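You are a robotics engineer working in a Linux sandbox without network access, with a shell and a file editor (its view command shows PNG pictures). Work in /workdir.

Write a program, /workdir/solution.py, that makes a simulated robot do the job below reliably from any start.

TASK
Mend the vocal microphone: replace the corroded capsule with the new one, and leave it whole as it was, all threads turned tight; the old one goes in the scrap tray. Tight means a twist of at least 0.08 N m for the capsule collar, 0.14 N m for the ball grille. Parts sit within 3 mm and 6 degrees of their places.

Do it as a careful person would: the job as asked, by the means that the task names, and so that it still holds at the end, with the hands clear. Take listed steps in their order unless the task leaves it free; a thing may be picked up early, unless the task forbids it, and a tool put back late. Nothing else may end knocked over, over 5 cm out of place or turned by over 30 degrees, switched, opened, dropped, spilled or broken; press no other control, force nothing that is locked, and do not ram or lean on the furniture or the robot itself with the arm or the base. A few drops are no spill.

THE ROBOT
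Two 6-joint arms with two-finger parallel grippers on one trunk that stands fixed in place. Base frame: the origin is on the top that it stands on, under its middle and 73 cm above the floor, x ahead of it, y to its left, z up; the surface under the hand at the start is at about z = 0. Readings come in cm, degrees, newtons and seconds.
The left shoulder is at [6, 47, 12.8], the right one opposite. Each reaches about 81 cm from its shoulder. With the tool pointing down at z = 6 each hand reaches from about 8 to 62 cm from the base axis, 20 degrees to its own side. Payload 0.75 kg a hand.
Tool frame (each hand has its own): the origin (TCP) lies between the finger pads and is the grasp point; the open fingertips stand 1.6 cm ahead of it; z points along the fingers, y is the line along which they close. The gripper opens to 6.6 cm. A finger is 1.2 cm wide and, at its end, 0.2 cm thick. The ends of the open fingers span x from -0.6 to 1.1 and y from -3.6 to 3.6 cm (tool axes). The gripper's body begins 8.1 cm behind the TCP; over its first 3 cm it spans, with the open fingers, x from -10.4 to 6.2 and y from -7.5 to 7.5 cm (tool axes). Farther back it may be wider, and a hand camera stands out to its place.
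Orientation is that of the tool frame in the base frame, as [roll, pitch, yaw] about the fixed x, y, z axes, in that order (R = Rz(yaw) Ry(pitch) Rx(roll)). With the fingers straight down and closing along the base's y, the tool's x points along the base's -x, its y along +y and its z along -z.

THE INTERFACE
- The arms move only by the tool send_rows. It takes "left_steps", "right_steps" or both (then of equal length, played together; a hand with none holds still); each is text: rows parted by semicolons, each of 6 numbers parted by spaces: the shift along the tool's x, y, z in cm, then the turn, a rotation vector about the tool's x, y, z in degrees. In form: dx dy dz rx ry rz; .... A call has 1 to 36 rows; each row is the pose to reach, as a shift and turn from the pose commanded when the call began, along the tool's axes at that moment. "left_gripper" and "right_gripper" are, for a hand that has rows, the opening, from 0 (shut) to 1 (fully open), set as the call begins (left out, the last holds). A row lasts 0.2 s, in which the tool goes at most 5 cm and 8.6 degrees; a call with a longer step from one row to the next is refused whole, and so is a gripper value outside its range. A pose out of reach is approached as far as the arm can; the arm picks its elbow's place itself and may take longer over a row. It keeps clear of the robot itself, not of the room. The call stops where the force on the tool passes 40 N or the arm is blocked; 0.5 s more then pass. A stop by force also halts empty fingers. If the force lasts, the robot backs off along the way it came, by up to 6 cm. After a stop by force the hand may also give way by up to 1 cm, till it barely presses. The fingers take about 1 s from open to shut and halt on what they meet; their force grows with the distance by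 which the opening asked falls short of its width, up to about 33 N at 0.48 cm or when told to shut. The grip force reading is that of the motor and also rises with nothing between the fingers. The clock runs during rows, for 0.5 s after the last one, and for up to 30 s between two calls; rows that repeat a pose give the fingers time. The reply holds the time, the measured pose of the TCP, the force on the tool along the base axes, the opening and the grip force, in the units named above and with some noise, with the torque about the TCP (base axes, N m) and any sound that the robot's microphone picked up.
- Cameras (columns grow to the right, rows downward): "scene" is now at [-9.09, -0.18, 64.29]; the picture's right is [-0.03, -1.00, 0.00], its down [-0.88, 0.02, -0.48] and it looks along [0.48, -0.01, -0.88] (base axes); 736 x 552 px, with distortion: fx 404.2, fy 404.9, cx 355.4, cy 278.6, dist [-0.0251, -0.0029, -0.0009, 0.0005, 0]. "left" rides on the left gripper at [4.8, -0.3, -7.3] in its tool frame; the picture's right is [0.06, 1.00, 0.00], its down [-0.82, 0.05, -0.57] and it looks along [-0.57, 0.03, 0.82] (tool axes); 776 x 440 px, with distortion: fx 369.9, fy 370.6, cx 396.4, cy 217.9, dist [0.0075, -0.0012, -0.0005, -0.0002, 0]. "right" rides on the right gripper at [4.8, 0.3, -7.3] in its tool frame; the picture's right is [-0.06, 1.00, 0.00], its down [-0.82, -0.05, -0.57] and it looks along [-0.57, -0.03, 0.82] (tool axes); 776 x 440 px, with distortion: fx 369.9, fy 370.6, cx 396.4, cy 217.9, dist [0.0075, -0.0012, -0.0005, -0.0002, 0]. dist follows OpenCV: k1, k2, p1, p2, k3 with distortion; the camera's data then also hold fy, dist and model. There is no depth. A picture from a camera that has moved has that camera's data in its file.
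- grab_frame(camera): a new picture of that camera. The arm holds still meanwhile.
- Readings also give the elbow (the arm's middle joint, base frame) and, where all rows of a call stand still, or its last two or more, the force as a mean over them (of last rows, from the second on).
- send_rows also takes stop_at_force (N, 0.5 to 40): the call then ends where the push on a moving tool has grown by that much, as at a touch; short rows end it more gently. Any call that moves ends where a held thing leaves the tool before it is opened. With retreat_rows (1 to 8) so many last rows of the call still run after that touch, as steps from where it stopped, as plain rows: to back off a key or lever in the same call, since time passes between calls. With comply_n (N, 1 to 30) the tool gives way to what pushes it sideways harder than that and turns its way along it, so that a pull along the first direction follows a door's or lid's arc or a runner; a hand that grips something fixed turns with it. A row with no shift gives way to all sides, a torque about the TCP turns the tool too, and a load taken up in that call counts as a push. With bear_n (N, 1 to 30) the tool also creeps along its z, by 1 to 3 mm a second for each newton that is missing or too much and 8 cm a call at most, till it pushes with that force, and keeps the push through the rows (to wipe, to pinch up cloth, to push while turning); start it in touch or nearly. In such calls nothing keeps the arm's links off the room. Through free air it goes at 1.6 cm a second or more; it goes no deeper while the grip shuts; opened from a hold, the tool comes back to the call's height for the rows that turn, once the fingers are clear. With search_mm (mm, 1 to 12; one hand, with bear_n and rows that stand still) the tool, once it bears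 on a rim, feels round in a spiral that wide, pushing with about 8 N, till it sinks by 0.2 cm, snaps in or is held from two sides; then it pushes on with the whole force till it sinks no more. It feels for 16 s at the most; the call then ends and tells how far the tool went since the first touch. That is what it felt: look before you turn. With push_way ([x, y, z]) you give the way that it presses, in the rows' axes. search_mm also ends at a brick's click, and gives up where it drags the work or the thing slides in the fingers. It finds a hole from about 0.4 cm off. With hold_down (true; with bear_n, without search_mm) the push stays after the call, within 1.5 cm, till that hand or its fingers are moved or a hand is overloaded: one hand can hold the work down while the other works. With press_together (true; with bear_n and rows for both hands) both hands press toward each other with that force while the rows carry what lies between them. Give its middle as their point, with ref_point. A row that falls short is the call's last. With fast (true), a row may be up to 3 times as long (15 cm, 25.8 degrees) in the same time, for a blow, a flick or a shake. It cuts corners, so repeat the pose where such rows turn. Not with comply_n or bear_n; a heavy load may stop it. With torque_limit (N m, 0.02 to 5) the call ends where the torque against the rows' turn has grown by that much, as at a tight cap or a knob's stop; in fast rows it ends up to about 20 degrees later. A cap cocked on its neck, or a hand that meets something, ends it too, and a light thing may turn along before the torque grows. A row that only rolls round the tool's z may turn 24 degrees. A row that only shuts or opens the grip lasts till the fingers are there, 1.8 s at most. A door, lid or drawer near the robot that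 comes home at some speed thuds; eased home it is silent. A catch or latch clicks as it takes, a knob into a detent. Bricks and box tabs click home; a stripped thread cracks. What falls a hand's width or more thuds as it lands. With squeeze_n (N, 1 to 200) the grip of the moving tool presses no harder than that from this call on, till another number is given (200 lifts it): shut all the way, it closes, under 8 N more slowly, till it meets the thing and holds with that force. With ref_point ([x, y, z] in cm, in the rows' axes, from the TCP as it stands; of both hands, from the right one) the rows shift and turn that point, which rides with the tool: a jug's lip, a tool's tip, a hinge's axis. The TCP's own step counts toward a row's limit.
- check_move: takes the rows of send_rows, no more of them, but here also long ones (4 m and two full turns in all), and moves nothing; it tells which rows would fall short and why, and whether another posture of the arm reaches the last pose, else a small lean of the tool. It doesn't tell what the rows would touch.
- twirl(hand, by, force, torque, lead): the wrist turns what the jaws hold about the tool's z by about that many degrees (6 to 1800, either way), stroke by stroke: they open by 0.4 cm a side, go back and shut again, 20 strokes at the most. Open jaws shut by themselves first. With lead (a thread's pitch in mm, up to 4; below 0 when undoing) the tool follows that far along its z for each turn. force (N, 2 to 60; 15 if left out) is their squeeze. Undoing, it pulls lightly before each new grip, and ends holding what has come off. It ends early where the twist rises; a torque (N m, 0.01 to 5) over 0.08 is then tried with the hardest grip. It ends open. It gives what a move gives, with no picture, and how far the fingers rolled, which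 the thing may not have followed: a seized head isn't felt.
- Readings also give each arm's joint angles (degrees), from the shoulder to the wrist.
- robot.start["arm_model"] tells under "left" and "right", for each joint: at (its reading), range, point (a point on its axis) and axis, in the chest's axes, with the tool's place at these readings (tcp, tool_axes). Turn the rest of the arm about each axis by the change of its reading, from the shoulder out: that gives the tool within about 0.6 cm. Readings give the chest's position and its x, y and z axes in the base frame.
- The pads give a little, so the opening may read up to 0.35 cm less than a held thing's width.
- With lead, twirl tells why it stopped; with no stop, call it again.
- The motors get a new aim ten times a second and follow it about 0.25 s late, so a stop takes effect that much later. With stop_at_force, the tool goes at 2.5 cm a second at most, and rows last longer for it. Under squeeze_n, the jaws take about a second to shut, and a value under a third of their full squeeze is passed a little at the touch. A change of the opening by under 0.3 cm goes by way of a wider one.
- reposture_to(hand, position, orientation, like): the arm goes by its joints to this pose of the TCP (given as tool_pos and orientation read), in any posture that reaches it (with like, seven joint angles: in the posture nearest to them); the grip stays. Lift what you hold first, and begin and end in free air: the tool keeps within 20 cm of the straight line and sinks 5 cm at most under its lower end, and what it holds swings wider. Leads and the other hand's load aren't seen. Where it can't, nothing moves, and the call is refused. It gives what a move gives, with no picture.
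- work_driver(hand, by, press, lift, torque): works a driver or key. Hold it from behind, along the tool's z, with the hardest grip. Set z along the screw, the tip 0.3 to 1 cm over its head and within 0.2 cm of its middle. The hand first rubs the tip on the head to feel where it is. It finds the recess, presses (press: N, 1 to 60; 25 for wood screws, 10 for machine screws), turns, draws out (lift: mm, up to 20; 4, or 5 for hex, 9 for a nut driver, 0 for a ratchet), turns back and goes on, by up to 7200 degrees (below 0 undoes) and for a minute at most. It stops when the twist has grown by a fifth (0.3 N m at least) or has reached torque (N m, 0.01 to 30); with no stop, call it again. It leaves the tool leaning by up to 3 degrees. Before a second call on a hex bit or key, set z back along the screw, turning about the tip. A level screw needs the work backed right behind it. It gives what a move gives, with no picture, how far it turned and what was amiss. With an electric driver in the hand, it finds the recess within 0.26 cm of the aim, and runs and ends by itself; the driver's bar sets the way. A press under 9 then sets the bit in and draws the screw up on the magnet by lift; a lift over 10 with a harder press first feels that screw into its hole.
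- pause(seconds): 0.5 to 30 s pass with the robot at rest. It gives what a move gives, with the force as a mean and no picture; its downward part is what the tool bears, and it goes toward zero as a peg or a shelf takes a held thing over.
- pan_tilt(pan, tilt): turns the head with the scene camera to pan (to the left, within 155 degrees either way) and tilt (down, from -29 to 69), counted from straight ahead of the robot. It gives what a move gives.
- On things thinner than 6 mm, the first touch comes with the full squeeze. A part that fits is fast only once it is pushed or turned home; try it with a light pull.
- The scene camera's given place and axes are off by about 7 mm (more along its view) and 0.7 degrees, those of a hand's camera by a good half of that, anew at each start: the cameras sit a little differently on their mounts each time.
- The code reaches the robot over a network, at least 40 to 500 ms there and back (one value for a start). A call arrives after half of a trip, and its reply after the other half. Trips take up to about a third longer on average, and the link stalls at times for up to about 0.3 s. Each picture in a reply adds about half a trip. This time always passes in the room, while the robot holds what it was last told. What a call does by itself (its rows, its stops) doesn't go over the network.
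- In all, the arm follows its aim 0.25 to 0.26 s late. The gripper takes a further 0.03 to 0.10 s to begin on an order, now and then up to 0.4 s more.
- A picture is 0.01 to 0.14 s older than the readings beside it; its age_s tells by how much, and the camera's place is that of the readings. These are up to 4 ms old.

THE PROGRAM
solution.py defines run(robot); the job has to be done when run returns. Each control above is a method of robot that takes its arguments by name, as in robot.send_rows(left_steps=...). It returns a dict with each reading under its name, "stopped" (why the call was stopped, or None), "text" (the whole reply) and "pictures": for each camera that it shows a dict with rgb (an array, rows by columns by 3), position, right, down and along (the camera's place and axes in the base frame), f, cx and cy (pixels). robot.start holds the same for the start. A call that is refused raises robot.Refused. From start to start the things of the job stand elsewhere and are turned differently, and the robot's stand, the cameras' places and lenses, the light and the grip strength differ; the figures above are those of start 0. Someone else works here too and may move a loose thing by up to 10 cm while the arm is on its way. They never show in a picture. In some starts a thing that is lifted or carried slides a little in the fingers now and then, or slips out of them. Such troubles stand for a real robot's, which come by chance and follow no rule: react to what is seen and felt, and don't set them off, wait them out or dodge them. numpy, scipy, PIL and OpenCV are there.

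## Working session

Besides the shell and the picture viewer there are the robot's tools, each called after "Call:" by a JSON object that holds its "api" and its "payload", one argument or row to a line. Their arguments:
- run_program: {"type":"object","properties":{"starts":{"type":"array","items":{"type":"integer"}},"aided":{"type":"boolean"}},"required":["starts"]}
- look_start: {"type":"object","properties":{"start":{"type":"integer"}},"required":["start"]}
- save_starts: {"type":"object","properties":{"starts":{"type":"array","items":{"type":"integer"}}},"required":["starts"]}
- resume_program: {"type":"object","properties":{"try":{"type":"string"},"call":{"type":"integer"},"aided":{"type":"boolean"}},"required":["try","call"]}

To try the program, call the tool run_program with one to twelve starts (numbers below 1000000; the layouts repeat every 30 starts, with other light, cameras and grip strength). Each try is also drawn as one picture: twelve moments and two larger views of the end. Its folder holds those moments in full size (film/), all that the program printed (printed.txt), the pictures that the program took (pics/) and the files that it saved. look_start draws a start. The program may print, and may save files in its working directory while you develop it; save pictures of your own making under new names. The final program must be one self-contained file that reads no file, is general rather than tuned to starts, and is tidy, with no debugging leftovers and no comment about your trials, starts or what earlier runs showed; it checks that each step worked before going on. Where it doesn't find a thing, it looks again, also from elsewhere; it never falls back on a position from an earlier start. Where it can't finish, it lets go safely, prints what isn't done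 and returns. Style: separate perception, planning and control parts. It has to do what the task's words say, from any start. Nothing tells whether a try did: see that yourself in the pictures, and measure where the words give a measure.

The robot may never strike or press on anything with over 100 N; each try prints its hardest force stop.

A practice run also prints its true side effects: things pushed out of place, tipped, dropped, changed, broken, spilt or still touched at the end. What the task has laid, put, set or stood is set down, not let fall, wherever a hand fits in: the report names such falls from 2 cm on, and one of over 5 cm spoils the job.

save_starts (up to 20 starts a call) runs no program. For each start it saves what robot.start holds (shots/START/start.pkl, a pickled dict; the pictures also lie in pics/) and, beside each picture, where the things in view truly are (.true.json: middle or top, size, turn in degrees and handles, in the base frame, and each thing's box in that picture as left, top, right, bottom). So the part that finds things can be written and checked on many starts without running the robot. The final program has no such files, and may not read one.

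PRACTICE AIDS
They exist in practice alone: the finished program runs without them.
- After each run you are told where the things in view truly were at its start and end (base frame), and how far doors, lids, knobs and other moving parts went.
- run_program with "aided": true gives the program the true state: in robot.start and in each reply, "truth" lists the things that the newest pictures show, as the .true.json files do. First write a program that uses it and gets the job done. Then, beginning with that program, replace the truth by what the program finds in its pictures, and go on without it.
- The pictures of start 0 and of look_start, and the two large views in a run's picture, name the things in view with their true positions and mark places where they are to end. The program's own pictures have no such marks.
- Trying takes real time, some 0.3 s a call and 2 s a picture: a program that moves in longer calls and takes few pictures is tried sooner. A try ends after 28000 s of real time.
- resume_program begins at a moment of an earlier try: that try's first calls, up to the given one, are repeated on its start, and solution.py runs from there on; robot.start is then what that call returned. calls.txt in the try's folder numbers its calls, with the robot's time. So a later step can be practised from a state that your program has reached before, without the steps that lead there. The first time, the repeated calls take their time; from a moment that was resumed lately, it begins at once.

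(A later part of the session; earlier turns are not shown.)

```bash
cd /workdir; cat src/d1_bench.py src/d2_planner.py
```

```text
# ======================================================================
# Planning: what is where
# ======================================================================

class Bench:
    """What the robot knows of the things on the table."""

    # The robot's own camera pole and the foot of its arm: x, y, radius, top.
    POLE, FOOT = (0.0, 0.0, 3.0, 70.0), (6.0, 47.0, 9.0, 26.0)

    def __init__(self):
        self.mic = self.tray = self.relief = self.field = None
        self.lumps = []  # where the capsule stand, or something else of its size, is in the way
        self.stack = [OLD, COLLAR, FILTER, GRILLE]
        self.places = {}  # roughly where each loose part is
        self.poses = {}  # exactly, where that is known

    def on_mic(self, height, heading=0.0):
        return upright(*self.mic, height, heading)

    def over_mic(self, place):
        return np.linalg.norm(place[:2] - self.mic) < 3

    def in_tray(self, place):
        return cv2.pointPolygonTest(self.tray.astype(np.float32), tuple(map(float, place)), True) > 0.5

    def put(self, part, pose):
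        self.take(part)
        self.places[part], self.poses[part] = part.waist_at(pose)[:2], pose

    def lose(self, part, place):
        self.take(part)
        self.places[part] = np.array(place[:2])

    def take(self, part):
        self.stack = [other for other in self.stack if other is not part]
        self.places.pop(part, None)
        self.poses.pop(part, None)

    def set_relief(self, heights):
        self.relief = heights
        self.field = ndimage.distance_transform_edt(heights[::2, ::2, None] <= np.arange(40)) * 2 * Mapper.CELL - 0.5

    def shapes(self, without=None):
        """The shapes and poses of the handle and of what is on it."""
        return [(HANDLE, self.on_mic(0))] + [(part.shape, self.on_mic(part.home))
                                             for part in self.stack if part is not without]

    def posts(self, without=None):
        """Upright cylinders (x, y, radius, top) that enclose the things that are known."""
        posts = [self.POLE, self.FOOT] + [(*self.mic, *ring) for ring in HOLDER]
        posts += [(*self.mic, part.shape.radius, part.home + part.shape.height)
                  for part in self.stack if part is not without]
        for part, place in self.places.items():
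            if part is without:
                continue
            pose, size = self.poses.get(part), max(part.shape.height, 2 * part.shape.radius)
            if pose is None:
                posts.append((*place, 0.7 * size, size + (part.entry if self.over_mic(place) else 1)))
            elif tilt_of(pose) < 20:
                posts.append((*place, part.shape.radius, pose[2, 3] + part.shape.height))
            else:
                posts.append((*place, 0.7 * size, part.waist_at(pose)[2] + size / 2))
        posts += [(*place, *STAND) for place in self.lumps]
        if self.tray is not None:
            rim = np.linspace(self.tray, np.roll(self.tray, 1, axis=0), 8, endpoint=False).reshape(-1, 2)
            posts += [(*point, 0.5, TRAY_RIM) for point in rim]
        return np.array(posts)

    def distances(self, points, posts, leeway=0.0):
        """How far each point is from the table and all that stands on it; low things count as smaller by leeway."""
        aside = np.linalg.norm(points[:, None, :2] - posts[:, :2], axis=-1) - posts[:, 2]
        above = points[:, 2:] - posts[:, 3]
        apart = np.where((aside > 0) & (above > 0), np.hypot(aside, above), np.maximum(aside, above))
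        nearest = apart.min(1)
        if self.field is not None:
            cells = (points - [*Mapper.GRID[0, 0], 0]) / (2 * Mapper.CELL)
            nearest = np.minimum(nearest, ndimage.map_coordinates(self.field, cells.T, order=1, mode="nearest"))
        return np.minimum(nearest + leeway * (points[:, 2] < 6), points[:, 2])

    def free_places(self, without):
        """Places on the bare table, the roomiest and handiest first."""
        cells = Mapper.GRID[::2, ::2].reshape(-1, 2)
        posts = self.posts(without)
        room = (np.linalg.norm(cells[:, None] - posts[:, :2], axis=-1) - posts[:, 2]).min(1)
        room = np.minimum(room, self.field[..., 0].ravel() - 1)
        room = np.minimum(room, np.linalg.norm(cells - self.POLE[:2], axis=1) - 12)
        if self.tray is not None:
            room[np.linalg.norm(cells - self.tray.mean(0), axis=1) < 7] = 0
        away = np.linalg.norm(cells - self.mic, axis=1)
        room = np.minimum(room, away - HOLDER_FOOT)
        merit = np.minimum(room, 6.5) - 0.1 * np.abs(away - 13) - 0.15 * np.maximum(self.mic[1] - cells[:, 1], 0)
        places = []
        for i in np.argsort(-merit)[:600]:
            if room[i] > 3 and all(np.linalg.norm(cells[i] - other) > 3 for other in places):
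                places.append(cells[i])
        return places


@dataclass
class Load:
    """A part in the fingers, its pose in the tool's frame, and whether the last picture bore that out."""
    part: Part
    hold: np.ndarray
    seen: bool = False

    MOST_SLANT = 75

    @property
    def slant(self):
        return angle_between(self.hold[:3, 2], -UP)

    @property
    def fit_to_mount(self):
        return self.seen and self.slant < self.MOST_SLANT

    @property
    def points(self):
        ring = np.array([(1, 0), (0, 1), (-1, 0), (0, -1)])
        return apply(self.hold, [(*(way * r), z) for r, z in self.part.shape.corners[::2] for way in ring])
# ======================================================================
# Planning: grasps, views and ways
# ======================================================================

def box_points(low, high):
    """Points over the faces of a box, about 2 cm apart."""
    points = np.array(list(product(*(np.linspace(a, b, int(np.ceil((b - a) / 2.2)) + 1) for a, b in zip(low, high)))))
    return points[((points == low) | (points == high)).any(1)]


def finger_points(opening):
    sections = np.concatenate([np.linspace(a, b, 6, endpoint=False) for a, b in zip(FINGER, FINGER[1:])])
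    return np.array([(x, side * (opening / 2 + y), z) for z, back, front, thick in sections
                     for x in (back, front) for y in (0, thick) for side in (-1, 1)])


def opening_for(part):
    return min(part.width + 1.8, FULL_OPENING)


class Planner:
    """Chooses poses that the arm reaches with the hand clear of everything, and ways between them."""

    BODY = np.concatenate([box_points(*box) for box in HAND_BOXES])
    HEADINGS = range(-180, 180, 15)
    STANDOFF = 6.0
    STROKE = 180.0
    OPEN_AIR = (18.0, 22.0)

    def __init__(self, rig, bench):
        self.rig, self.bench = rig, bench
        self.chosen, self.shunned = None, []

    def shun(self):
        """Makes poses like the one chosen last dearer, because it didn't work."""
        if self.chosen is not None:
            self.shunned.append(self.chosen)

    def _shunning(self, pose):
        gaps = np.array([difference(pose, other) for other in self.shunned]).reshape(-1, 2, 3)
        return 30 * (np.linalg.norm(gaps, axis=2) < (3, 25)).all(1).sum()

    def posture(self, pose, seed=None):
        """Joint angles, well within their ranges, that reach a pose; or None."""
        chain = self.rig.chain
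        if seed is None:
            seed = np.array([-bearing(pose[:3, 3] - 15 * pose[:3, 2] - chain.points[0]), 10, 70, 0, 90, 0])
            seed += chain.roll * bearing(self.rig.tool(seed)[:3, :3].T @ pose[:3, 0])
        joints = self.rig.joints_for(pose, seed)
        if joints is None or (joints < chain.limits[:, 0] + 4).any() or (joints > chain.limits[:, 1] - 4).any():
            return None
        return joints if joints[4] > 12 and 26 < joints[2] < 160 else None

    def _gaps(self, joints, tips, posts, leeway=0.0):
        """The least distances that the fingers, and the rest of the hand and forearm, keep."""
        tool, axes, _ = self.rig.chain.links(joints + self.rig.offsets)
        forearm = self.bench.distances(np.linspace(axes[2], axes[4], 8), posts).min() - 4
        body = self.bench.distances(apply(tool, self.BODY), posts).min()
        return self.bench.distances(apply(tool, tips), posts, leeway).min(), min(body, forearm)

    def _charge(self, poses, tips, posts, finger_room, leeway):
        """The charge on a series of poses for lack of room and for a stretched arm; infinite if it can't be done."""
        room, elbow, joints = 1.0, 50.0, None
        for pose in poses:
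            joints = self.posture(pose, joints)
            if joints is None:
                return np.inf
            fingers, body = self._gaps(joints, tips, posts, leeway)
            room, elbow = min(room, fingers / finger_room, body / 2.0), min(elbow, joints[2])
        return 60 * (1 - room) + 50 - elbow if room > 0.1 else np.inf

    def _choose(self, options, opening, without=None, finger_room=0.25, leeway=0.0):
        """Of options (cost, poses, result), the result that is cheapest with all charges."""
        tips, posts = finger_points(opening), self.bench.posts(without)
        best, least = None, np.inf
        for cost, poses, result in sorted(options, key=lambda option: option[0]):
            if cost >= least:
                break
            cost += self._charge(poses, tips, posts, finger_room, leeway) + self._shunning(poses[0])
            if cost < least:
                best, least, self.chosen = result, cost, poses[0]
        return best

    def _turning(self, pose):
        """A small charge for poses that turn the wrist far from the middle of its range."""
        middle = bearing(pose[:3, 3] - self.rig.chain.points[0])
        return 0.04 * abs(wrapped(bearing(pose[:3, 1]) - 90 - middle))

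    @staticmethod
    def grip_on(part, pose, axes, depth):
        """The tool's pose with the part's waist between the pads, and the load that this gives.
        A low part that stands on its head is held higher, so that the fingers can lean and tip it over."""
        waist = UP * (part.waist if pose[2, 2] > -0.8 else min(part.waist, part.shape.height - 1.0))
        tool = frame(apply(pose, waist) - axes @ (PAD_MIDDLE, 0, depth), axes)
        way = axes.T @ pose[:3, 2]
        turned = rotation((0, np.degrees(np.arctan2(-way[0], -way[2])), 0)) @ FINGERS_DOWN
        return tool, Load(part, frame((PAD_MIDDLE, 0, depth), turned) @ frame(-waist))

    def _grasps(self, part, pose):
        """Options for the tool's axes and the depth of a grasp; the more nearly along the part's axis, the cheaper."""
        for heading in (*self.HEADINGS, bearing(pose[:3, 2]), bearing(-pose[:3, 2])):
            askew = abs(90 - angle_between(tool_axes(heading)[:, 1], pose[:3, 2]))
            if askew > 14:
                continue
            for lean, depth in product(range(-48, 49, 6), {part.depth, max(part.depth, 1.0), 1.2}):
                axes = tool_axes(heading, lean)
                tool, load = self.grip_on(part, pose, axes, depth)
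                poses = [tool, tool @ frame(-UP * self.STANDOFF), shifted(tool, UP * 4)]
                yield load.slant + 2 * askew + 25 * (depth - part.depth) + self._turning(tool), poses, (axes, depth)

    def grasp(self, part, pose):
        """The tool's axes, the depth and the opening for taking a part. In a cramped place the fingers open less,
        and at last feel their way in between it and its neighbours."""
        options = list(self._grasps(part, pose))
        for opening, leeway in ((opening_for(part), 0), *product([part.width + 1.0], (0, 1, 2.5))):
            grasp = self._choose(options, opening, part, leeway=leeway)
            if grasp is not None:
                return *grasp, opening
        return None

    def fitting(self, load):
        """The heading at which the load can be lowered onto the microphone."""
        options = []
        for heading in self.HEADINGS:
            seated = self.bench.on_mic(load.part.seat, heading) @ inverse(load.hold)
            above = shifted(seated, UP * (load.part.entry + 2 - load.part.seat))
            poses = [seated, above, seated @ frame(-UP * self.STANDOFF)]
            options.append((self._turning(seated), poses, heading))
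        return self._choose(options, opening_for(load.part))

    def _layings(self, load, place, floor, tilts):
        """Options for the load's pose as it is set down; tilts maps those at which it may rest to their costs."""
        tips = finger_points(opening_for(load.part))
        for heading, tilt in product(self.HEADINGS, tilts):
            pose = load.part.resting(place, floor, heading, tilt)
            tool = pose @ inverse(load.hold)
            lean = angle_between(tool[:3, 2], -UP)
            fall = max(floor + 0.25 - apply(tool, tips)[:, 2].min(), 0)
            if lean < 60 and fall < 1.2:
                poses = [shifted(tool, UP * fall), shifted(tool, UP * 5), tool @ frame(-UP * self.STANDOFF)]
                yield tilts[tilt] + 0.3 * lean + 20 * fall + self._turning(tool), poses, pose

    def scrapping(self, load):
        """The pose at which to lay the load in the tray."""
        tilts = {tilt: 0.2 * abs(tilt) for tilt in range(-180, 180, 10)}
        return self._choose(self._layings(load, self.bench.tray.mean(0), TRAY_FLOOR, tilts), opening_for(load.part))

    def parking(self, load):
        """The pose, on a free place and as upright as can be, at which to set the load down."""
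        part, places = load.part, self.bench.free_places(load.part)
        for tilt, place in product((0, *part.lying, 180), places[:12]):
            options = [(cost + (self._next_slant(part, pose) if tilt in part.lying else 0), poses, pose)
                       for cost, poses, pose in self._layings(load, place, 0.0, {tilt: 0, -tilt: 0})]
            pose = self._choose(options, opening_for(part))
            if pose is not None:
                return pose
        return None

    def _next_slant(self, part, pose):
        """How far the fingers will lean from the axis of a lying part when they take it anew; infinite if too far."""
        grasp = self._choose(self._grasps(part, pose), opening_for(part))
        slant = np.inf if grasp is None else angle_between(grasp[0][:, 2], -pose[:3, 2])
        return slant if slant < (Load.MOST_SLANT - 8 if tilt_of(pose) < 100 else tilt_of(pose) - 10) else np.inf

    def screwing(self, part, foot, heading):
        """The tool's pose for rolling a part on the microphone. The pads reach only just past the axis of the roll."""
        centred = self.bench.on_mic(foot + part.waist + part.depth, heading) @ frame(axes=FINGERS_DOWN)
        return centred @ frame((-0.1, 0, 0))

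    def stroke(self, part):
        """The heading at which a tightening stroke begins."""
        options = []
        for heading in self.HEADINGS:
            poses = [self.screwing(part, part.home, heading - turn) for turn in np.linspace(0, self.STROKE, 10)]
            options.append((self._turning(self.screwing(part, part.home, heading - self.STROKE / 2)), poses, heading))
        return self._choose(options, opening_for(part), part)

    def viewpoint(self, point, distance, earlier=(), without=None):
        """A pose from which the camera sees a point, from another side than the earlier poses do."""
        posts, options = self.bench.posts(without), []
        sight = self.rig.mount[:3, :3] @ unit((0, -0.12, 1))
        for heading, lean in product(self.HEADINGS, (0, 12, -12, 24)):
            axes = tool_axes(heading, lean)
            line = point - np.outer(np.arange(4.0, distance), axes @ sight)
            tool = frame(point - axes @ (distance * sight + self.rig.mount[:3, 3]), axes)
            alike = sum(np.exp(-(angle_between(axes @ sight, other[:3, :3] @ sight) / 25) ** 2) for other in earlier)
            hidden = max(0.0, 1.5 - self.bench.distances(line, posts).min())
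            cost = 0.3 * abs(lean) + self._turning(tool) + 40 * alike + 25 * hidden
            options.append((cost, [tool, shifted(tool, -UP)], tool))
        return self._choose(options, FULL_OPENING, finger_room=2.0)

    def way(self, start, pose, opening, load=None):
        """Joint angles to pass through, from start to a pose; None if there is no clear way."""
        goal = self.posture(pose)
        if goal is None:
            return None
        tips, posts = finger_points(opening), self.bench.posts()
        if load:
            tips = np.r_[tips, load.points]
        ends = [min(self._gaps(joints, tips, posts)) for joints in (start, goal)]
        best, most = None, -0.5
        for way in self._ways(start, goal):
            spare = np.inf
            for joints in (q for a, b in zip(way, way[1:])
                           for q in np.linspace(a, b, int(np.abs((b - a) * [2, 2, 2, 1, 1, 0.5]).max() / 4) + 2)):
                wanted = min(2.0, *(gap + 0.05 * np.abs(joints - end).max() for gap, end in zip(ends, (start, goal))))
                gap = min(self._gaps(joints, tips, posts))
                spare = min(spare, (gap - wanted) * (0.4 if gap > 1 else 1))
                if spare < most:
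                    break
            if spare > -0.1:
                return way[1:]
            if spare > most:
                best, most = way[1:], spare
        return best

    def _ways(self, start, goal):
        """Ways up, over and down, the plainest first; the last turn the wrist in open air."""
        for detour, height, level in product((False, True), (0, 8, 12, 16, 20, 23, 25, 27), (False, True)):
            up, down = ([end, *self._climb(end, height, level)] for end in (start, goal))
            if not detour:
                yield up + down[::-1]
            elif (middle := self.posture(frame((*self.OPEN_AIR, max(height, 12)), FINGERS_DOWN))) is not None:
                yield up + [np.r_[middle[:5], end[5]] for end in (start, goal)] + down[::-1]

    def _climb(self, joints, height, level):
        """Postures that raise the hand to a height, as straight as it can; with level, it then points down."""
        tool, steps = self.rig.tool(joints), []
        inward = unit((self.rig.chain.points[0] - tool[:3, 3]) * (1, 1, 0))
        poses = [shifted(tool, UP * rise) for rise in np.arange(height - tool[2, 3], 0.5, -5)[::-1]]
        if level:
            poses.append(frame((*tool[:2, 3], max(height, tool[2, 3])), tool_axes(bearing(tool[:3, 1]) - 90)))
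        for pose in poses:
            postures = (self.posture(shifted(pose, inward * way), joints) for way in (0, 2, 5, 9))
            steps += islice((found for found in postures if found is not None), 1)
        return steps
```

```bash
cd /workdir; cat src/g_job.py src/e_arm.py
```

```text
# ======================================================================
# Control: the job
# ======================================================================

class Job:
    """Takes the microphone apart, scraps the old capsule and builds it up with the new one."""

    MOST_STEPS, MOST_SETBACKS = 120, 30

    def __init__(self, robot):
        self.arm, self.bench = Arm(robot, Rig(robot.start)), Bench()
        self.hand = Hand(self.arm, self.bench)
        self.scout, self.planner = Scout(self.hand), self.hand.planner
        self.scrapped, self.unchecked, self.misses = False, None, 0

    def run(self):
        """Tells if the job got done."""
        setbacks = 0
        for _ in range(self.MOST_STEPS):
            try:
                if self.step():
                    return True
            except Setback as setback:
                print("Setback:", setback)
                with suppress(Setback):
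                    self.recover()
                setbacks += 1
                if setbacks == self.MOST_SETBACKS:
                    break
        return False

    def step(self):
        """Does the next thing that is due. Tells if the job is done."""
        bench, stack = self.bench, self.bench.stack
        loose = [part for part in (MENDED if self.scrapped else (OLD, *MENDED)) if part not in stack]
        if bench.relief is None:
            self.scout.survey()
        elif self.hand.load:
            self.deliver(self.hand.load)
        elif missing := [part for part in loose if part not in bench.poses]:
            self.find(missing[0])
        elif perched := [part for part in loose if bench.over_mic(bench.places[part])]:
            self.take(perched[0])
        elif OLD in stack:
            self.take(stack[-1])
        elif not self.scrapped:
            self.take(OLD)
        elif self.unchecked in stack:
            self.secure(self.unchecked)
        elif loose:
            self.take(loose[0])
        else:
            return self.check_scrap()
        return False

    def find(self, part):
        self.scout.find(part)
        if part is OLD and self.bench.poses[OLD][2, 3] < 5:
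            self.scout.find_tray()
            self.scrapped = self.bench.in_tray(self.bench.places[OLD])

    def take(self, part):
        bench = self.bench
        pose = bench.on_mic(part.home) if part in bench.stack else bench.poses[part]
        if part is OLD:
            self.scout.find_tray()
        if part.twist and bench.over_mic(pose[:3, 3]) and abs(pose[2, 3] - part.home) < 0.45:
            self.hand.unscrew(part, pose[2, 3])
        else:
            self.hand.pick(part, pose)

    def deliver(self, load):
        """Brings the load to the tray, onto the microphone or, to wait or be gripped anew, to the table."""
        due = self.scrapped and load.part in MENDED[len(self.bench.stack):][:1]
        fits = due and load.fit_to_mount and self.misses % 4 < 3
        heading = self.planner.fitting(load) if fits else None
        if load.part is OLD:
            self.scrap(load)
        elif heading is not None:
            self.fit(load.part, heading)
        else:
            self.park(load)
            self.misses += self.misses % 4 == 3

    def park(self, load):
        pose = self.planner.parking(load)
        if pose is None:
            raise Setback(f"there is no place for the {load.part.name}")
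        if not self.hand.set_down(pose):
            self.bench.lumps.append(load.part.waist_at(pose)[:2])
            raise Setback(f"something is in the way of the {load.part.name}")

    def scrap(self, load):
        pose = self.planner.scrapping(load)
        if pose is None or not self.hand.set_down(pose):
            self.scout.find_tray()
            raise Setback("the corroded capsule can't be laid in the tray")
        self.bench.lose(OLD, self.bench.places[OLD])
        self.check_scrap()

    def check_scrap(self):
        """Sees whether the corroded capsule is in the tray."""
        views = self.scout.find_tray()
        self.scrapped = self.scout.mapper.holds(views, self.bench.tray)
        if not self.scrapped:
            self.bench.lose(OLD, self.bench.places[OLD])
            self.find(OLD)
        return self.scrapped

    def fit(self, part, heading):
        turn = np.radians(137.5 * self.misses)
        miss = np.array([np.cos(turn), np.sin(turn)]) * (0.08 if self.misses > 1 else 0)
        self.misses += 1
        self.unchecked = part
        if not self.hand.slide_on(heading, miss):
            self.planner.shun()
            raise Setback(f"the {part.name} didn't slide on")

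    def secure(self, part):
        """Sees that a part which was put on sits right, and screws it down if it has a thread."""
        foot = self.check_seat(part, part.seat)
        if part.twist:
            if not self.hand.tighten(part, foot):
                self.bench.lose(part, self.bench.mic)
                raise Setback(f"the thread of the {part.name} doesn't take")
            self.check_seat(part, part.home)
        self.unchecked, self.misses = None, 0

    def check_seat(self, part, height):
        """Sees that a part stands straight on the microphone, no higher than it should. Returns its height."""
        pose = self.scout.on_microphone(part)
        if pose is None:
            self.bench.lose(part, self.bench.mic)
            raise Setback(f"the {part.name} isn't on the microphone")
        if pose[2, 3] > height + min(0.13 + 0.03 * self.misses, 0.25) or tilt_of(pose) > 5:
            self.bench.put(part, pose)
            raise Setback(f"the {part.name} doesn't sit right")
        return pose[2, 3]

    def recover(self):
        """Gets the hand clear after a setback, and notes what it has lost."""
        hand, arm, bench = self.hand, self.arm, self.bench
        arm.wait(1.5)
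        if hand.emptied:
            bench.lose(hand.load.part, arm.pose[:2, 3])
            hand.load = None
        if hand.load:
            hand.raise_load()
            return
        arm.grip(min(arm.width + 1.5, FULL_OPENING))
        if bench.mic is None or bench.distances(arm.pose[None, :3, 3], bench.posts())[0] < 4:
            hand.withdraw()
        arm.grip(FULL_OPENING)

    def stand_back(self):
        """Sets down what the hand still holds, and takes the hand away from the work."""
        for _ in range(4):
            with suppress(Setback):
                if self.hand.load:
                    self.recover()
                if self.hand.load:
                    self.park(self.hand.load)
                if self.bench.mic is not None:
                    self.hand.go(frame((*self.planner.OPEN_AIR, 25), FINGERS_DOWN))
                return

    def undone(self):
        """What is left to do, in words."""
        stack = self.bench.stack
        left = [] if self.scrapped else ["the corroded capsule isn't in the scrap tray"]
        unfitted = [part for part in MENDED if part not in stack or part is self.unchecked]
        return left + [f"the {part.name} isn't fitted" for part in unfitted]


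def run(robot):
    job = Job(robot)
    done = job.run()
    job.stand_back()
    if done:
        print("The microphone is mended and the corroded capsule is in the scrap tray.")
    else:
        print("Not done:", "; ".join(job.undone()) or "the last check couldn't be made")
# ======================================================================
# Control: the arm
# ======================================================================

class Arm:
    """Moves the left arm to true poses, in spite of its joints' offsets, softness and friction."""

    # How far each joint trails its command because of friction, in degrees; and how that, and
    # the joint's sag, grow as the upper arm leans out.
    BAND = np.array([0.09, 0.45, 0.32, 0.04, 0.15, 0.06])
    BAND_GROWTH, SAG_GROWTH = np.eye(6)[1] * 0.42, np.eye(6)[1] * -1.05

    def __init__(self, robot, rig):
        self.robot, self.rig = robot, rig
        self._take(robot.start)
        self.aim, self.sag = self.joints.copy(), np.zeros(6)

    def _take(self, reply):
        self.reply = reply
        rough = np.array(reply["left_joint angles"], float)[Chain.JOINTS]
        fine = self.rig.chain.solve(read_pose(reply), rough)
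        self.joints = rough if fine is None else fine

    @property
    def pose(self):
        return self.rig.tool(self.joints)

    @property
    def width(self):
        return float(self.reply["left_gripper_width"])

    @property
    def force(self):
        return np.array(self.reply["left_ft_force"], float)

    @property
    def twist(self):
        """The torque against a roll of the tool in the way that tightens."""
        return float(-np.array(self.reply["left_ft_torque"]) @ self.pose[:3, 2])

    def _sag(self, joints):
        return self.sag + self.SAG_GROWTH * np.sin(np.radians(joints[1]))

    def _band(self, joints):
        return self.BAND + self.BAND_GROWTH * np.sin(np.radians(joints[1]))

    def _send(self, aims, **options):
        """Sends joint aims as rows. Tells why the arm stopped, if it did."""
        forward = self.rig.chain.forward
        for first in range(0, len(aims), 36):
            batch, origin = aims[first:first + 36], inverse(forward(self.aim))
            steps = [origin @ forward(aim) for aim in batch]
            rows = [np.r_[step[:3, 3], rotation_vector(step[:3, :3])] for step in steps]
            text = "; ".join(" ".join(f"{value:.4f}" for value in row) for row in rows)
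            try:
                self._take(self.robot.send_rows(left_steps=text, **options))
            except self.robot.Refused as refusal:
                raise Setback(f"a move was refused: {refusal}") from None
            stopped = self.reply["stopped"]
            if stopped:
                self.aim = self._aim_after(stopped, [self.aim, *batch])
                return stopped
            self.aim = np.array(batch[-1])
            if np.abs(self.aim - self.joints - self._sag(self.joints)).max() > 8:
                self.aim = self.joints.copy()
                return "the arm fell short"
        return None

    @staticmethod
    def _insist(stopped):
        if stopped:
            raise Setback(stopped)

    def _aim_after(self, stop, aims):
        """A stop leaves the command either on the rows' line or at the measured pose."""
        if "line" not in stop:
            return self.joints.copy()
        line = np.concatenate([np.linspace(a, b, 12) for a, b in zip(aims, aims[1:])])
        return line[np.abs(line - self.joints - self._sag(self.joints)).sum(1).argmin()]

    def _rows(self, start, end):
        """Joint aims that cut a move into rows which are short enough."""
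        count = 1
        while True:
            aims = np.linspace(start, end, count + 1)
            poses = [self.rig.chain.forward(aim) for aim in aims]
            moves = np.array([difference(a, b) for a, b in zip(poses, poses[1:])])
            excess = max(np.linalg.norm(moves[:, :3], axis=1).max() / 3, np.linalg.norm(moves[:, 3:], axis=1).max() / 8,
                         np.abs(aims[1] - aims[0]).max() / 8)
            if excess <= 1:
                return list(aims[1:])
            count = int(np.ceil(count * excess))

    def _move(self, way, rest=0):
        """Passes through joint angles, leading each joint by as much as it will trail."""
        aims, last = [self.aim], self.joints
        for joints in way:
            lead = self._sag(joints) + self._band(joints) * np.tanh((joints - last) / 0.08)
            aims += self._rows(aims[-1], joints + lead)
            last = joints
        self._insist(self._send(aims[1:] + aims[-1:] * rest))

    def _learn(self, before, joints):
        """Updates the joints' sag from where a move has left them."""
        lag, band = self.aim - joints - self._sag(joints), self._band(joints)
        moved, held = np.clip((joints - before) / 0.15, -1, 1), np.clip(0, lag - band, lag + band)
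        self.sag += 0.6 * (held + np.abs(moved) * (lag - band * np.sign(moved) - held))

    def _joints_for(self, pose):
        joints = self.rig.joints_for(pose, self.joints)
        if joints is None:
            raise Setback("a pose is out of reach")
        return joints

    def travel(self, way):
        before = way[-2] if len(way) > 1 else self.joints
        self._move(way, rest=2)
        self._learn(before, self.joints)

    def settle(self, pose, tolerance=0.08):
        """Corrects the tool's pose in free air till it is within a tolerance."""
        for _ in range(10):
            error = difference(self.pose, pose)
            if np.hypot(*error[:2]) < tolerance and abs(error[2]) < tolerance + 0.04 and np.abs(error[3:]).max() < 0.7:
                return
            before = self.joints
            self._move([self._joints_for(pose)])
            self._learn(before, self.joints)

    def creep(self, pose, step=0.5, force=7.5, give=1.2):
        """Goes straight to a pose in short steps. Gives up, and tells so, where the upright force
        against the move passes force, or the tool trails by more than give."""
        way = unit(pose[:3, 3] - self.pose[:3, 3])
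        lead = left = (pose[:3, 3] - self.pose[:3, 3]) @ way
        while left > 0.15:
            before, lead = self.joints, lead - min(step, left)
            self._move([self._joints_for(shifted(pose, -way * lead))])
            left = (pose[:3, 3] - self.pose[:3, 3]) @ way
            if -self.force[2] * np.sign(way[2]) > force or left - lead > give:
                return False
            self._learn(before, self._joints_for(shifted(self.pose, way * max(left - lead - 0.1, 0))))
        return True

    def wiggle(self, radius):
        """Circles the tool twice, keeping its push, so that what it presses down can find its way."""
        times = np.linspace(0, 1, 30)
        offsets = radius * np.clip(4 * np.minimum(times, 1 - times), 0, 1) * np.exp(4j * np.pi * times)
        jacobian = self.rig.chain.jacobian(self.joints)[1]
        steps = np.linalg.solve(jacobian, np.eye(6)[:, :2] @ [offsets.real, offsets.imag])
        self._insist(self._send(self.aim + steps.T))

    def relax(self):
        """Takes the push off the tool."""
        self._move([self.joints])

    def grip(self, opening, squeeze=200):
        self._insist(self._send([self.aim] * 2, left_gripper=opening / FULL_OPENING, squeeze_n=squeeze))

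    def roll(self, angle, step=20.0, **options):
        """Rolls the tool about its z, the way that tightens if the angle is positive. Tells if it was stopped."""
        turns = np.linspace(0, angle, int(abs(angle) / step - 1e-6) + 2)[1:]
        return self._send([self.aim + self.rig.chain.roll * turn for turn in turns], **options)

    def roll_freely(self, angle):
        self._insist(self.roll(angle))

    def wait(self, seconds):
        self._take(self.robot.pause(seconds=seconds))

    def look(self):
        return View(self.robot.grab_frame(camera="left")["pictures"]["left"], self.rig, self.joints, self.width)
```

```bash
cd /workdir; cat src/b_parts.py src/c1_views.py src/c2_fit.py; cat dev/load.py; ls dev; ls runs | tail -40
```

```text
# ======================================================================
# The shapes of the microphone and of the hand (cm)
# ======================================================================

class Lathe:
    """A solid of revolution about z. Its outline runs outward at the foot and inward at the top;
    each corner is (radius, height, whether it shows as a line)."""

    CELL = 0.02

    def __init__(self, *outline):
        self.corners = np.array(outline, float)[:, :2]
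        self.lines = np.array(outline, float)[:, 2] > 0
        self.radius, self.height = self.corners.max(0)
        self.sides = np.roll(self.corners, -1, axis=0) - self.corners
        self.normals = unit(self.sides[:, ::-1] * [1, -1])
        raster = np.zeros((int(self.height / self.CELL) + 6, int(self.radius / self.CELL) + 6), np.uint8)
        cv2.fillPoly(raster, [np.round(self.corners / self.CELL + [0, 2]).astype(np.int32)], 1)
        self.raster = cv2.erode(raster, np.ones((5, 5), np.uint8)) > 0

    def contains(self, points):
        rows = np.clip(points[..., 2] / self.CELL + 2.5, 0, len(self.raster) - 1).astype(int)
        columns = np.minimum(np.hypot(points[..., 0], points[..., 1]) / self.CELL + 0.5, self.raster.shape[1] - 1)
        return self.raster[rows, columns.astype(int)]

    def hides(self, points, eye):
        depths = np.arange(0.1, np.hypot(2 * self.radius, self.height) + 3, 0.1)
        return self.contains(points[:, None] + unit(eye - points)[:, None] * depths[:, None]).any(1)

    def edges(self, eye, spacing):
        """Points, and directions, of the lines and contours that an eye sees."""
        reach, bearing = np.hypot(*eye[:2]) + 1e-9, np.arctan2(eye[1], eye[0])
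        points, ways = [], []
        for i, (r, z) in enumerate(self.corners):
            count = int(2 * np.pi * r / spacing)
            turn = np.linspace(0, 2 * np.pi, count, endpoint=False)
            facing = [nr * (reach * np.cos(turn - bearing) - r) + nz * (eye[2] - z) > 0
                      for nr, nz in self.normals[[i - 1, i]]]
            turn = turn[facing[0] | facing[1] if self.lines[i] else facing[0] ^ facing[1]]
            points.append(np.c_[r * np.cos(turn), r * np.sin(turn), np.full(len(turn), z)])
            ways.append(np.c_[-np.sin(turn), np.cos(turn), 0 * turn])
            (nr, nz), (dr, dz) = self.normals[i], self.sides[i]
            if abs(nr * r + nz * (z - eye[2])) < nr * reach:
                count = int(round(np.hypot(dr, dz) / spacing))
                along = (np.arange(count)[:, None] + 0.5) / max(count, 1)
                for turn in bearing + np.array([-1, 1]) * np.arccos((nr * r + nz * (z - eye[2])) / (nr * reach)):
                    way = np.array([dr * np.cos(turn), dr * np.sin(turn), dz])
                    points.append([r * np.cos(turn), r * np.sin(turn), z] + along * way)
                    ways.append(np.tile(unit(way), (count, 1)))
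        points, ways = np.concatenate(points), np.concatenate(ways)
        seen = ~self.hides(points, eye)
        return points[seen], ways[seen]


def arc(radius, height, first, last):
    """Corners along a sphere, between two latitudes."""
    angles = np.radians(np.linspace(first, last, int(abs(last - first) / 8) + 2))
    return [(radius * np.cos(a), height + radius * np.sin(a), 0) for a in angles]


@dataclass(frozen=True, eq=False)
class Part:
    name: str
    shape: Lathe
    colour: str
    home: float  # the height of its foot on the whole microphone
    entry: float  # the height of its foot where it begins to slide on
    waist: float  # how far above its foot the pads hold it
    depth: float  # how far beyond the TCP that point then lies
    width: float  # its diameter there
    squeeze: float  # N
    lying: tuple  # the tilts at which it can lie; the first is the steadiest
    twist: float = 0.0  # N m, at which its thread has met the shoulder

    @property
    def seat(self):
        """The height of its foot when it has slid on and isn't yet screwed down."""
        return self.home + (THREAD_TURNS * THREAD_PITCH if self.twist else 0)

    def resting(self, place, floor, heading, tilt):
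        """Its pose with its waist over a place and its lowest point on a floor."""
        radii, heights = self.shape.corners.T
        lowest = ((heights - self.waist) * np.cos(np.radians(tilt)) - radii * abs(np.sin(np.radians(tilt)))).min()
        waist = upright(*place[:2], floor - lowest, heading) @ frame(axes=rotation((0, tilt, 0)))
        return waist @ frame(-UP * self.waist)

    def waist_at(self, pose):
        return apply(pose, UP * self.waist)


THREAD_TURNS, THREAD_PITCH = 3, 0.1

HANDLE = Lathe((0, 4.6, 0), (1.37, 4.6, 0), (1.72, 10.6, 0), (1.9, 11.0, 0), (1.9, 12.12, 0), (1.82, 12.2, 0),
               (1.55, 12.2, 1), (1.55, 13.0, 1), (1.1, 13.0, 0), (1.1, 13.8, 1), (0.7, 13.8, 1), (0.5, 13.5, 0),
               (0.5, 12.4, 0), (0, 12.4, 0))
CAPSULE = Lathe((0, 0, 0), (0.45, 0, 1), (0.45, 1.3, 0), (1.04, 1.3, 1), (1.04, 1.53, 0), (0.885, 1.53, 1),
                (0.885, 3.85, 0), (0.77, 3.95, 1), (0, 3.95, 0))
RING = Lathe((1.17, 0, 1), (1.4, 0, 1), (1.31, 1.29, 1), (0.95, 1.29, 1))
CAP = Lathe((1.05, 0, 1), (1.4, 0, 1), (1.38, 2.2, 1), (1.245, 2.59, 0), (0.8, 2.9, 0), (0, 2.9, 0), (0, 2.2, 0),
            (1.05, 2.2, 0))
BALL = Lathe((1.6, 0, 1), (1.9, 0, 1), (1.9, 1.7, 0), *arc(2.53, 3.33, -38, -10), (2.61, 2.92, 1), (2.61, 3.72, 1),
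             *arc(2.53, 3.33, 10, 50), (1.487, 5.377, 1), *arc(2.53, 3.33, 64, 90), (0, 5.4, 0), (1.6, 4.8, 0))

OLD = Part("corroded capsule", CAPSULE, "brown", home=12.5, entry=13.8, waist=2.7, depth=0.6, width=1.8,
           squeeze=25, lying=(94,))
NEW = replace(OLD, name="new capsule", colour="blue")
COLLAR = Part("capsule collar", RING, "grey", home=13.15, entry=16.45, waist=0.75, depth=1.05, width=2.8,
              squeeze=200, lying=(92,), twist=0.3)
FILTER = Part("pop filter", CAP, "yellow", home=14.45, entry=16.45, waist=1.2, depth=0.6, width=2.8,
              squeeze=14, lying=(90,))
GRILLE = Part("ball grille", BALL, "grey", home=12.2, entry=17.35, waist=3.33, depth=0.05, width=5.0,
              squeeze=200, lying=(77, 118, 155), twist=0.4)
MENDED = (NEW, COLLAR, FILTER, GRILLE)

# Radius and top of the cylinders that enclose the holder, the bare handle and the capsule stand.
HOLDER = ((3.2, 4.6), (1.9, 12.2), (1.55, 13.0), (1.1, 13.8))
STAND = (3.2, 2.6)
HOLDER_FOOT, TRAY_FLOOR, TRAY_RIM = 5.9, 0.4, 2.8

# The hand, in the tool's frame. A finger's sections: z, least x, most x, thickness.
FULL_OPENING, PAD_MIDDLE = 6.6, 0.4
FINGER = ((1.6, -0.15, 0.95, 0.25), (-4.3, -1.2, 2.7, 2.2), (-8.0, -2.9, 2.9, 2.2))
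HAND_BOXES = (((-2.0, -7.5, -10.4), (2.0, 7.5, -8.1)), ((2.0, -1.2, -9.8), (6.2, 1.2, -7.0)),
              ((-11.6, -2.7, -14.6), (-3.8, 2.7, -10.5)), ((-3.8, -3.0, -22.5), (3.0, 3.0, -10.4)))
# ======================================================================
# Perception: pictures and self-calibration
# ======================================================================

class Rig:
    """Where the hand and its camera truly are for given joint readings."""

    def __init__(self, start):
        self.chain = Chain(start, "left")
        self.given_mount = inverse(read_pose(start)) @ self.camera_frame(start["pictures"]["left"])
        self.set_errors(np.zeros(11))

    @staticmethod
    def camera_frame(picture):
        axes = np.array([picture["right"], picture["down"], picture["along"]], float).T
        return frame(picture["position"], Rotation.from_matrix(axes).as_matrix())

    def set_errors(self, errors):
        """The offsets of all joints but the first, then the camera's shift and turn on its mount."""
        self.errors = np.array(errors)
        self.offsets = np.r_[0.0, errors[:5]]
        self.mount = self.given_mount @ nudge(errors[5:])

    def tool(self, joints):
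        return self.chain.forward(joints + self.offsets)

    def joints_for(self, pose, seed):
        q = self.chain.solve(pose, seed + self.offsets)
        return None if q is None else q - self.offsets


def sample(image, pixels):
    """Values of an image at pixels; 0 outside it."""
    if not pixels.size:
        return np.zeros(pixels.shape[:-1] + image.shape[2:])
    grid = np.clip(pixels, -9, 9999).astype(np.float32).reshape(len(pixels), -1, 2)
    return cv2.remap(image, grid, None, cv2.INTER_LINEAR).reshape(pixels.shape[:-1] + image.shape[2:])


class View:
    """A picture of the hand camera, freed of distortion, and the place from which it was taken."""

    def __init__(self, picture, rig, joints, width):
        self.rig, self.width = rig, width
        self.focal = np.array([picture["f"], picture.get("fy", picture["f"])], float)
        self.centre = np.array([picture["cx"], picture["cy"]], float)
        K = np.array([[self.focal[0], 0, self.centre[0]], [0, self.focal[1], self.centre[1]], [0, 0, 1]])
        self.size = picture["rgb"].shape[1::-1]
        maps = cv2.initUndistortRectifyMap(K, np.array(picture.get("dist", [0.0] * 5), float), None, K,
                                           self.size, cv2.CV_32FC1)
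        self.rgb = cv2.remap(picture["rgb"], *maps, cv2.INTER_CUBIC, borderMode=cv2.BORDER_REPLICATE)
        exact = rig.chain.solve(rig.camera_frame(picture) @ inverse(rig.given_mount), joints)
        self.joints = joints if exact is None else exact
        self._offsets = self._tool = None

    @property
    def tool(self):
        if self._offsets is not self.rig.offsets:
            self._offsets, self._tool = self.rig.offsets, self.rig.tool(self.joints)
        return self._tool

    @property
    def pose(self):
        return self.tool @ self.rig.mount

    def pixels(self, local):
        """Pixels of points given in the camera's frame."""
        return local[..., :2] / np.maximum(local[..., 2:], 0.1) * self.focal + self.centre

    def project(self, points):
        return self.pixels(apply(inverse(self.pose), points))

    def rays(self, pixels):
        """Directions in the camera's frame."""
        flat = (np.asarray(pixels, float) - self.centre) / self.focal
        return unit(np.concatenate([flat, np.ones_like(flat[..., :1])], axis=-1))

    def shows(self, pixels, margin=0):
        return ((pixels >= margin) & (pixels < np.array(self.size) - 1 - margin)).all(-1)

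    @cached_property
    def clear(self):
        """1 where the fingers don't cover the picture."""
        mask = np.ones(self.size[::-1], np.uint8)
        for side in (-1, 1):
            corners = [(x, side * (self.width / 2 + y), z) for z, back, front, thick in FINGER[:2]
                       for x in (back, front) for y in (0, thick)]
            pixels = self.pixels(apply(inverse(self.rig.mount), corners))
            pixels = np.r_[pixels, [(self.centre[0] + side * 3 * self.size[0], 2 * self.size[1])]]
            cv2.fillConvexPoly(mask, cv2.convexHull(pixels.astype(np.int32)), 0)
        mask[[0, -1]] = mask[:, [0, -1]] = 0
        return cv2.erode(mask, np.ones((11, 11), np.uint8)).astype(np.float32)

    @cached_property
    def hues(self):
        """The logarithms of red over green, of blue over green and of green."""
        red, green, blue = cv2.split(np.log(cv2.GaussianBlur(self.rgb.astype(np.float32), (0, 0), 1.2) + 6))
        return cv2.merge([red - green, blue - green, green])

    @cached_property
    def slopes(self):
        """Products of the colour's slopes (xx, xy, yy), with 1 for the faintest edge that counts."""
        picture = cv2.GaussianBlur(self.rgb.astype(np.float32), (0, 0), 0.8)
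        dx, dy = (cv2.Sobel(picture, cv2.CV_32F, i, 1 - i) / 8 for i in (1, 0))
        level = 0.025 * (cv2.GaussianBlur(picture.mean(2), (0, 0), 6) + 30)
        return np.dstack([(a * b).mean(2) / level ** 2 for a, b in ((dx, dx), (dx, dy), (dy, dy))])

    @cached_property
    def grain(self):
        """The edges' direction, as a doubled angle, smeared over a few pixels."""
        xx, xy, yy = np.moveaxis(self.slopes, -1, 0)
        return cv2.GaussianBlur(np.dstack([xx - yy, 2 * xy]) / (xx + yy + 2)[..., None], (0, 0), 1.3)

    @cached_property
    def features(self):
        grey = cv2.cvtColor(self.rgb, cv2.COLOR_RGB2GRAY)
        mask = cv2.erode(self.clear.astype(np.uint8), np.ones((15, 15), np.uint8))
        sift = cv2.SIFT_create(1500, contrastThreshold=0.008, enable_precise_upscale=True)
        keys, marks = sift.detectAndCompute(grey, mask)
        small = [i for i, key in enumerate(keys) if key.size < 10]
        if not small:
            return np.zeros((0, 3)), np.zeros((0, 128))
        return self.rays([keys[i].pt for i in small]), np.sqrt(marks[small] / marks[small].sum(1, keepdims=True))
# ======================================================================
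# Perception: fitting shapes to edges
# ======================================================================

class Outline:
    """The edges that a shape at a pose would show in a view, as points in the shape's frame."""

    def __init__(self, view, shape, pose, others=(), step=3.0):
        self.view = view
        eye = view.pose[:3, 3]
        local_eye = apply(inverse(pose), eye)
        distance = np.linalg.norm(local_eye - UP * shape.height * 0.7)
        points, ways = shape.edges(local_eye, step * distance / view.focal[0])
        world = apply(pose, points)
        pixels = view.project(world)
        between_fingers = np.abs(apply(inverse(view.tool), world)[:, 1]) < view.width / 2 + 0.1
        seen = (sample(view.clear, pixels) > 0.5) | (between_fingers & view.shows(pixels, 6))
        seen &= apply(inverse(view.pose), world)[:, 2] > 1
        for other, place in others:
            seen &= ~other.hides(apply(inverse(place), world), apply(inverse(place), eye))
        self.points, self.ways, self.pixels = points[seen], ways[seen], pixels[seen]
        along = unit(view.project(apply(pose, self.points + 0.01 * self.ways)) - self.pixels)
        self.normals = along[:, ::-1] * [1, -1]

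    def scores(self, poses):
        """For many poses at once: how well the picture's edges run along the outline."""
        local = inverse(self.view.pose) @ poses
        pixels, ahead = (self.view.pixels(points @ local[:, :3, :3].transpose(0, 2, 1) + local[:, None, :3, 3])
                         for points in (self.points, self.points + 0.01 * self.ways))
        along = unit(ahead - pixels)
        grain = sample(self.view.grain, pixels)
        return (grain[..., 0] * (along[..., 1] ** 2 - along[..., 0] ** 2)
                - grain[..., 1] * 2 * along[..., 0] * along[..., 1]).sum(1)

    def snap(self, window):
        """Moves each point's pixel to the best edge across it; tells the share that lay on an edge."""
        offsets = np.arange(-window - 0.5, window + 0.6, 0.5)
        normals = self.normals[:, None]
        xx, xy, yy = np.moveaxis(sample(self.view.slopes, self.pixels[:, None] + normals * offsets[:, None]), -1, 0)
        across = (xx - yy) * (normals[..., 0] ** 2 - normals[..., 1] ** 2) + 4 * xy * normals[..., 0] * normals[..., 1]
        strength = np.sqrt(np.maximum(across, 0))
        left, middle, right = strength[:, :-2], strength[:, 1:-1], strength[:, 2:]
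        peaks = (middle > left) & (middle >= right) & (across[:, 1:-1] > 0.6 * (xx + yy)[:, 1:-1])
        merit = peaks * middle / (middle + 2) * np.exp(-(offsets[1:-1] / window) ** 2)
        at = np.arange(len(merit)), merit.argmax(1)
        shift = offsets[1:-1][at[1]] + 0.25 * (right - left)[at] / np.maximum((2 * middle - left - right)[at], 1e-6)
        self.weights = peaks[at] * middle[at] ** 2 / (middle[at] ** 2 + 1)
        shift = np.where(self.weights > 0, shift, 0)
        self.targets = self.pixels + self.normals * shift[:, None]
        return self.weights * np.exp(-(shift / 1.3) ** 2)

    def misses(self, pose):
        return self.weights * ((self.view.project(apply(pose, self.points)) - self.targets) * self.normals).sum(1)


def robust(misses):
    return np.sign(misses) * np.sqrt(np.log1p(misses ** 2))


def search_pose(shape, pose, views, spread, others=(), count=3):
    """The few best poses within spread (shifts and turns in the shape's frame, about its middle)."""
    outlines = [Outline(view, shape, pose, others, step=6.0) for view in views]
    total = max(sum(len(outline.points) for outline in outlines), 1)
    chance = np.random.default_rng(0)
    steps, scale = chance.uniform(-1, 1, (2500, 6)), 0.15
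    for _ in range(4):
        poses = stepped(shape, pose, steps * spread)
        scores = sum(outline.scores(poses) for outline in outlines if len(outline.points)) / total
        order = np.argsort(0.05 * (steps ** 2).mean(1) - scores)
        best = steps[order[:40]]
        steps = np.r_[best, np.repeat(best, 25, axis=0) + chance.normal(0, scale, (1000, 6))]
        scale *= 0.55
    found = []
    for i in order[:40]:
        if all(np.abs(poses[i] - other).max() > 0.12 for other in found):
            found.append(poses[i])
    return found[:count]


def stepped(shape, pose, steps):
    """Poses that follow from steps of a shape about its middle."""
    steps = np.atleast_2d(steps)
    moves = np.tile(np.eye(4), (len(steps), 1, 1))
    moves[:, :3, :3] = Rotation.from_rotvec(steps[:, 3:], degrees=True).as_matrix()
    middle = UP * shape.height / 2
    moves[:, :3, 3] = steps[:, :3] + middle - moves[:, :3, :3] @ middle
    return pose @ moves


def refine_pose(shape, pose, views, spread, others=(), windows=(4, 3, 2, 1.5)):
    """The pose that fits the edges best, and the share of its outline that the pictures bear out."""
    free, steps = np.flatnonzero(spread), np.zeros(6)
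    spread = np.array(spread, float)

    def placed(values):
        steps[free] = values * spread[free]
        return stepped(shape, pose, steps)[0]

    def residuals(values):
        here = placed(values)
        return np.r_[robust(np.concatenate([outline.misses(here) for outline in outlines]) / 0.7), 4 * values]

    values = np.zeros(len(free))
    for window in (*windows, None):
        outlines = [Outline(view, shape, placed(values), others) for view in views]
        outlines = [outline for outline in outlines if len(outline.points) > 5]
        if not outlines:
            return pose, 0.0
        support = np.concatenate([outline.snap(window or 2) for outline in outlines])
        if window:
            values = least_squares(residuals, values, max_nfev=8).x
    return placed(values), float(support.sum() / max(len(support), 40))


def fit_pose(shape, pose, views, spread, others=()):
    """Searches widely, then refines; returns the best pose and its support."""
    seeds = search_pose(shape, pose, views, spread, others)
    return max((refine_pose(shape, seed, views, spread, others) for seed in seeds), key=lambda fit: fit[1])
import glob,os,time,sys
for _f in ['/workdir/dev/head.py']+sorted(glob.glob('/workdir/src/*.py')): exec(compile(open(_f).read(),_f,'exec'))
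np.set_printoptions(precision=2,suppress=True,linewidth=200)
def load(path,rig=None):
    d=pickle.load(open(path if path.endswith('pkl') else path+'/log.pkl','rb')); rig=rig or Rig(d['start']); views=[]; last=d['start']
    for i,(n,k,r,tag) in enumerate(d['log']):
        if n=='grab_frame':
            if 'left' not in r['pictures']: continue
            p=dict(r['pictures']['left']); p['rgb']=cv2.imdecode(p['rgb'],1)
            v=View(p,rig,np.array(last['left_joint angles'])[Chain.JOINTS],last['left_gripper_width']); v.tag=tag; v.call=i+1; v.truth={t['name']:t for t in r.get('truth',[])}; views.append(v)
        elif 'left_tool_pos' in r: last=r
    return d,rig,views
def show(ims,cols,name='v.png',sc=1):
    ims=[cv2.resize(a,None,fx=sc,fy=sc,interpolation=cv2.INTER_AREA) if sc!=1 else a for a in ims]
    while len(ims)%cols: ims.append(ims[0]*0)
    cv2.imwrite('/workdir/dev/'+name,np.vstack([np.hstack(ims[i:i+cols]) for i in range(0,len(ims),cols)])[:,:,::-1])
def overlay(v,items,size=200,zoom=2,text='',centre=None):
    "items: (shape,pose[,others])"
    O=[Outline(v,*it) for it in items]; allp=np.concatenate([o.pixels for o in O])
    c=centre if centre is not None else (np.array(v.size)/2 if not len(allp) else (allp.min(0)+allp.max(0))/2)
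    M=np.array([[zoom,0,zoom*(size/2-c[0])],[0,zoom,zoom*(size/2-c[1])]]); a=cv2.warpAffine(v.rgb,M,(int(size*zoom),)*2,flags=cv2.INTER_CUBIC)
    for o in O:
        if not len(o.points): continue
        s=o.snap(2)
        for p,w in zip(o.pixels@M[:,:2].T+M[:,2],s): cv2.circle(a,tuple(int(x*8) for x in p),7,(0,255,0) if w>.4 else (255,0,255),-1,cv2.LINE_AA,3)
    cv2.putText(a,text,(4,16),0,.5,(0,255,255),1); return a
import json
def load_pic(path,rig,width,q=None):
    j=json.load(open(path.replace('.png','.json'))); j['rgb']=cv2.imread(path)[:,:,::-1].copy()
    return View(j,rig,np.array([69,10,80,0,90,60.]) if q is None else q,width)
PARTS={p.name:p for p in (OLD,NEW,COLLAR,FILTER,GRILLE)}
class Run:
        s.path=path; s.L=pickle.load(open(path+'/log.pkl','rb')); s.rig=Rig(s.L['start']); s.rig.set_errors(s.L['errors']); s.mic=s.L['mic']; s.fits=s.L['fits']; s._v={}
    def view(s,i):
        if i not in s._v:
            m=s.L['views'][i]; f=sorted(glob.glob(s.path+'/pics/*_left.png'),key=lambda n:int(os.path.basename(n).split('_')[0]))[i-len(s.L['views'])]
            v=View({**m['pic'],'rgb':cv2.imread(f)[:,:,::-1].copy()},s.rig,m['joints'],m['width']); v.truth=m['truth']; v.call=m['call']; s._v[i]=v
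        return s._v[i]
def bench_of(R):
    b=Bench(); b.mic=R.mic; b.tray=R.L['tray']; b.set_relief(R.L['relief']); return b
def joints_at(R,n):
    l=[l for l in R.L['log'] if l[0]<=n][-1]; return np.array(l[5])[Chain.JOINTS]
an1.py
an2.py
ba.py
ba0.pkl
ba1.pkl
ba3.pkl
ba30.pkl
ba8.pkl
cal24.pkl
cal24b.pkl
dims.py
doc.py
drops.py
ed.py
exp_fric.py
final_041.py
g1.py
geo.py
head.py
kin.py
lg.py
lib0.py
lib1.py
load.py
m0.png
m1.png
m2.png
m3.png
m4.png
mont.py
rec.py
s1.png
s2.png
shapes.py
sheet.py
src_029
strip.py
t1.py
t17.py
t2.py
t25.py
t3.py
t_a.py
t_band.py
t_bias.py
t_cal.py
t_chain.py
t_col.py
t_dims1.py
t_dims2.py
t_fing.py
t_fric.py
t_fric2.py
t_holds.py
t_ins.py
t_map.py
t_mic.py
t_pl2.py
t_plan.py
t_show.py
t_still.py
t_tray.py
t_v.py
t_way.py
t_way2.py
tab.py
tail.py
tr.sh
v.png
v2.png
x1.py
x2.py
040_start310
040_start311
040_start312
040_start313
040_start314
040_start318
040_start319
040_start323
040_start324
040_start326
040_start328
041_start4020
041_start4021
041_start4022
041_start4023
041_start4024
041_start4025
041_start4026
041_start4027
041_start4028
041_start4035
041_start4036
041_start4049
042_start4036
042_start4066
042_start4096
043_start4036
044_start4036
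045_start70209
045_start70210
045_start70211
045_start70213
045_start70214
045_start70217
045_start70219
045_start70220
045_start70222
045_start70224
045_start70225
045_start70227
```

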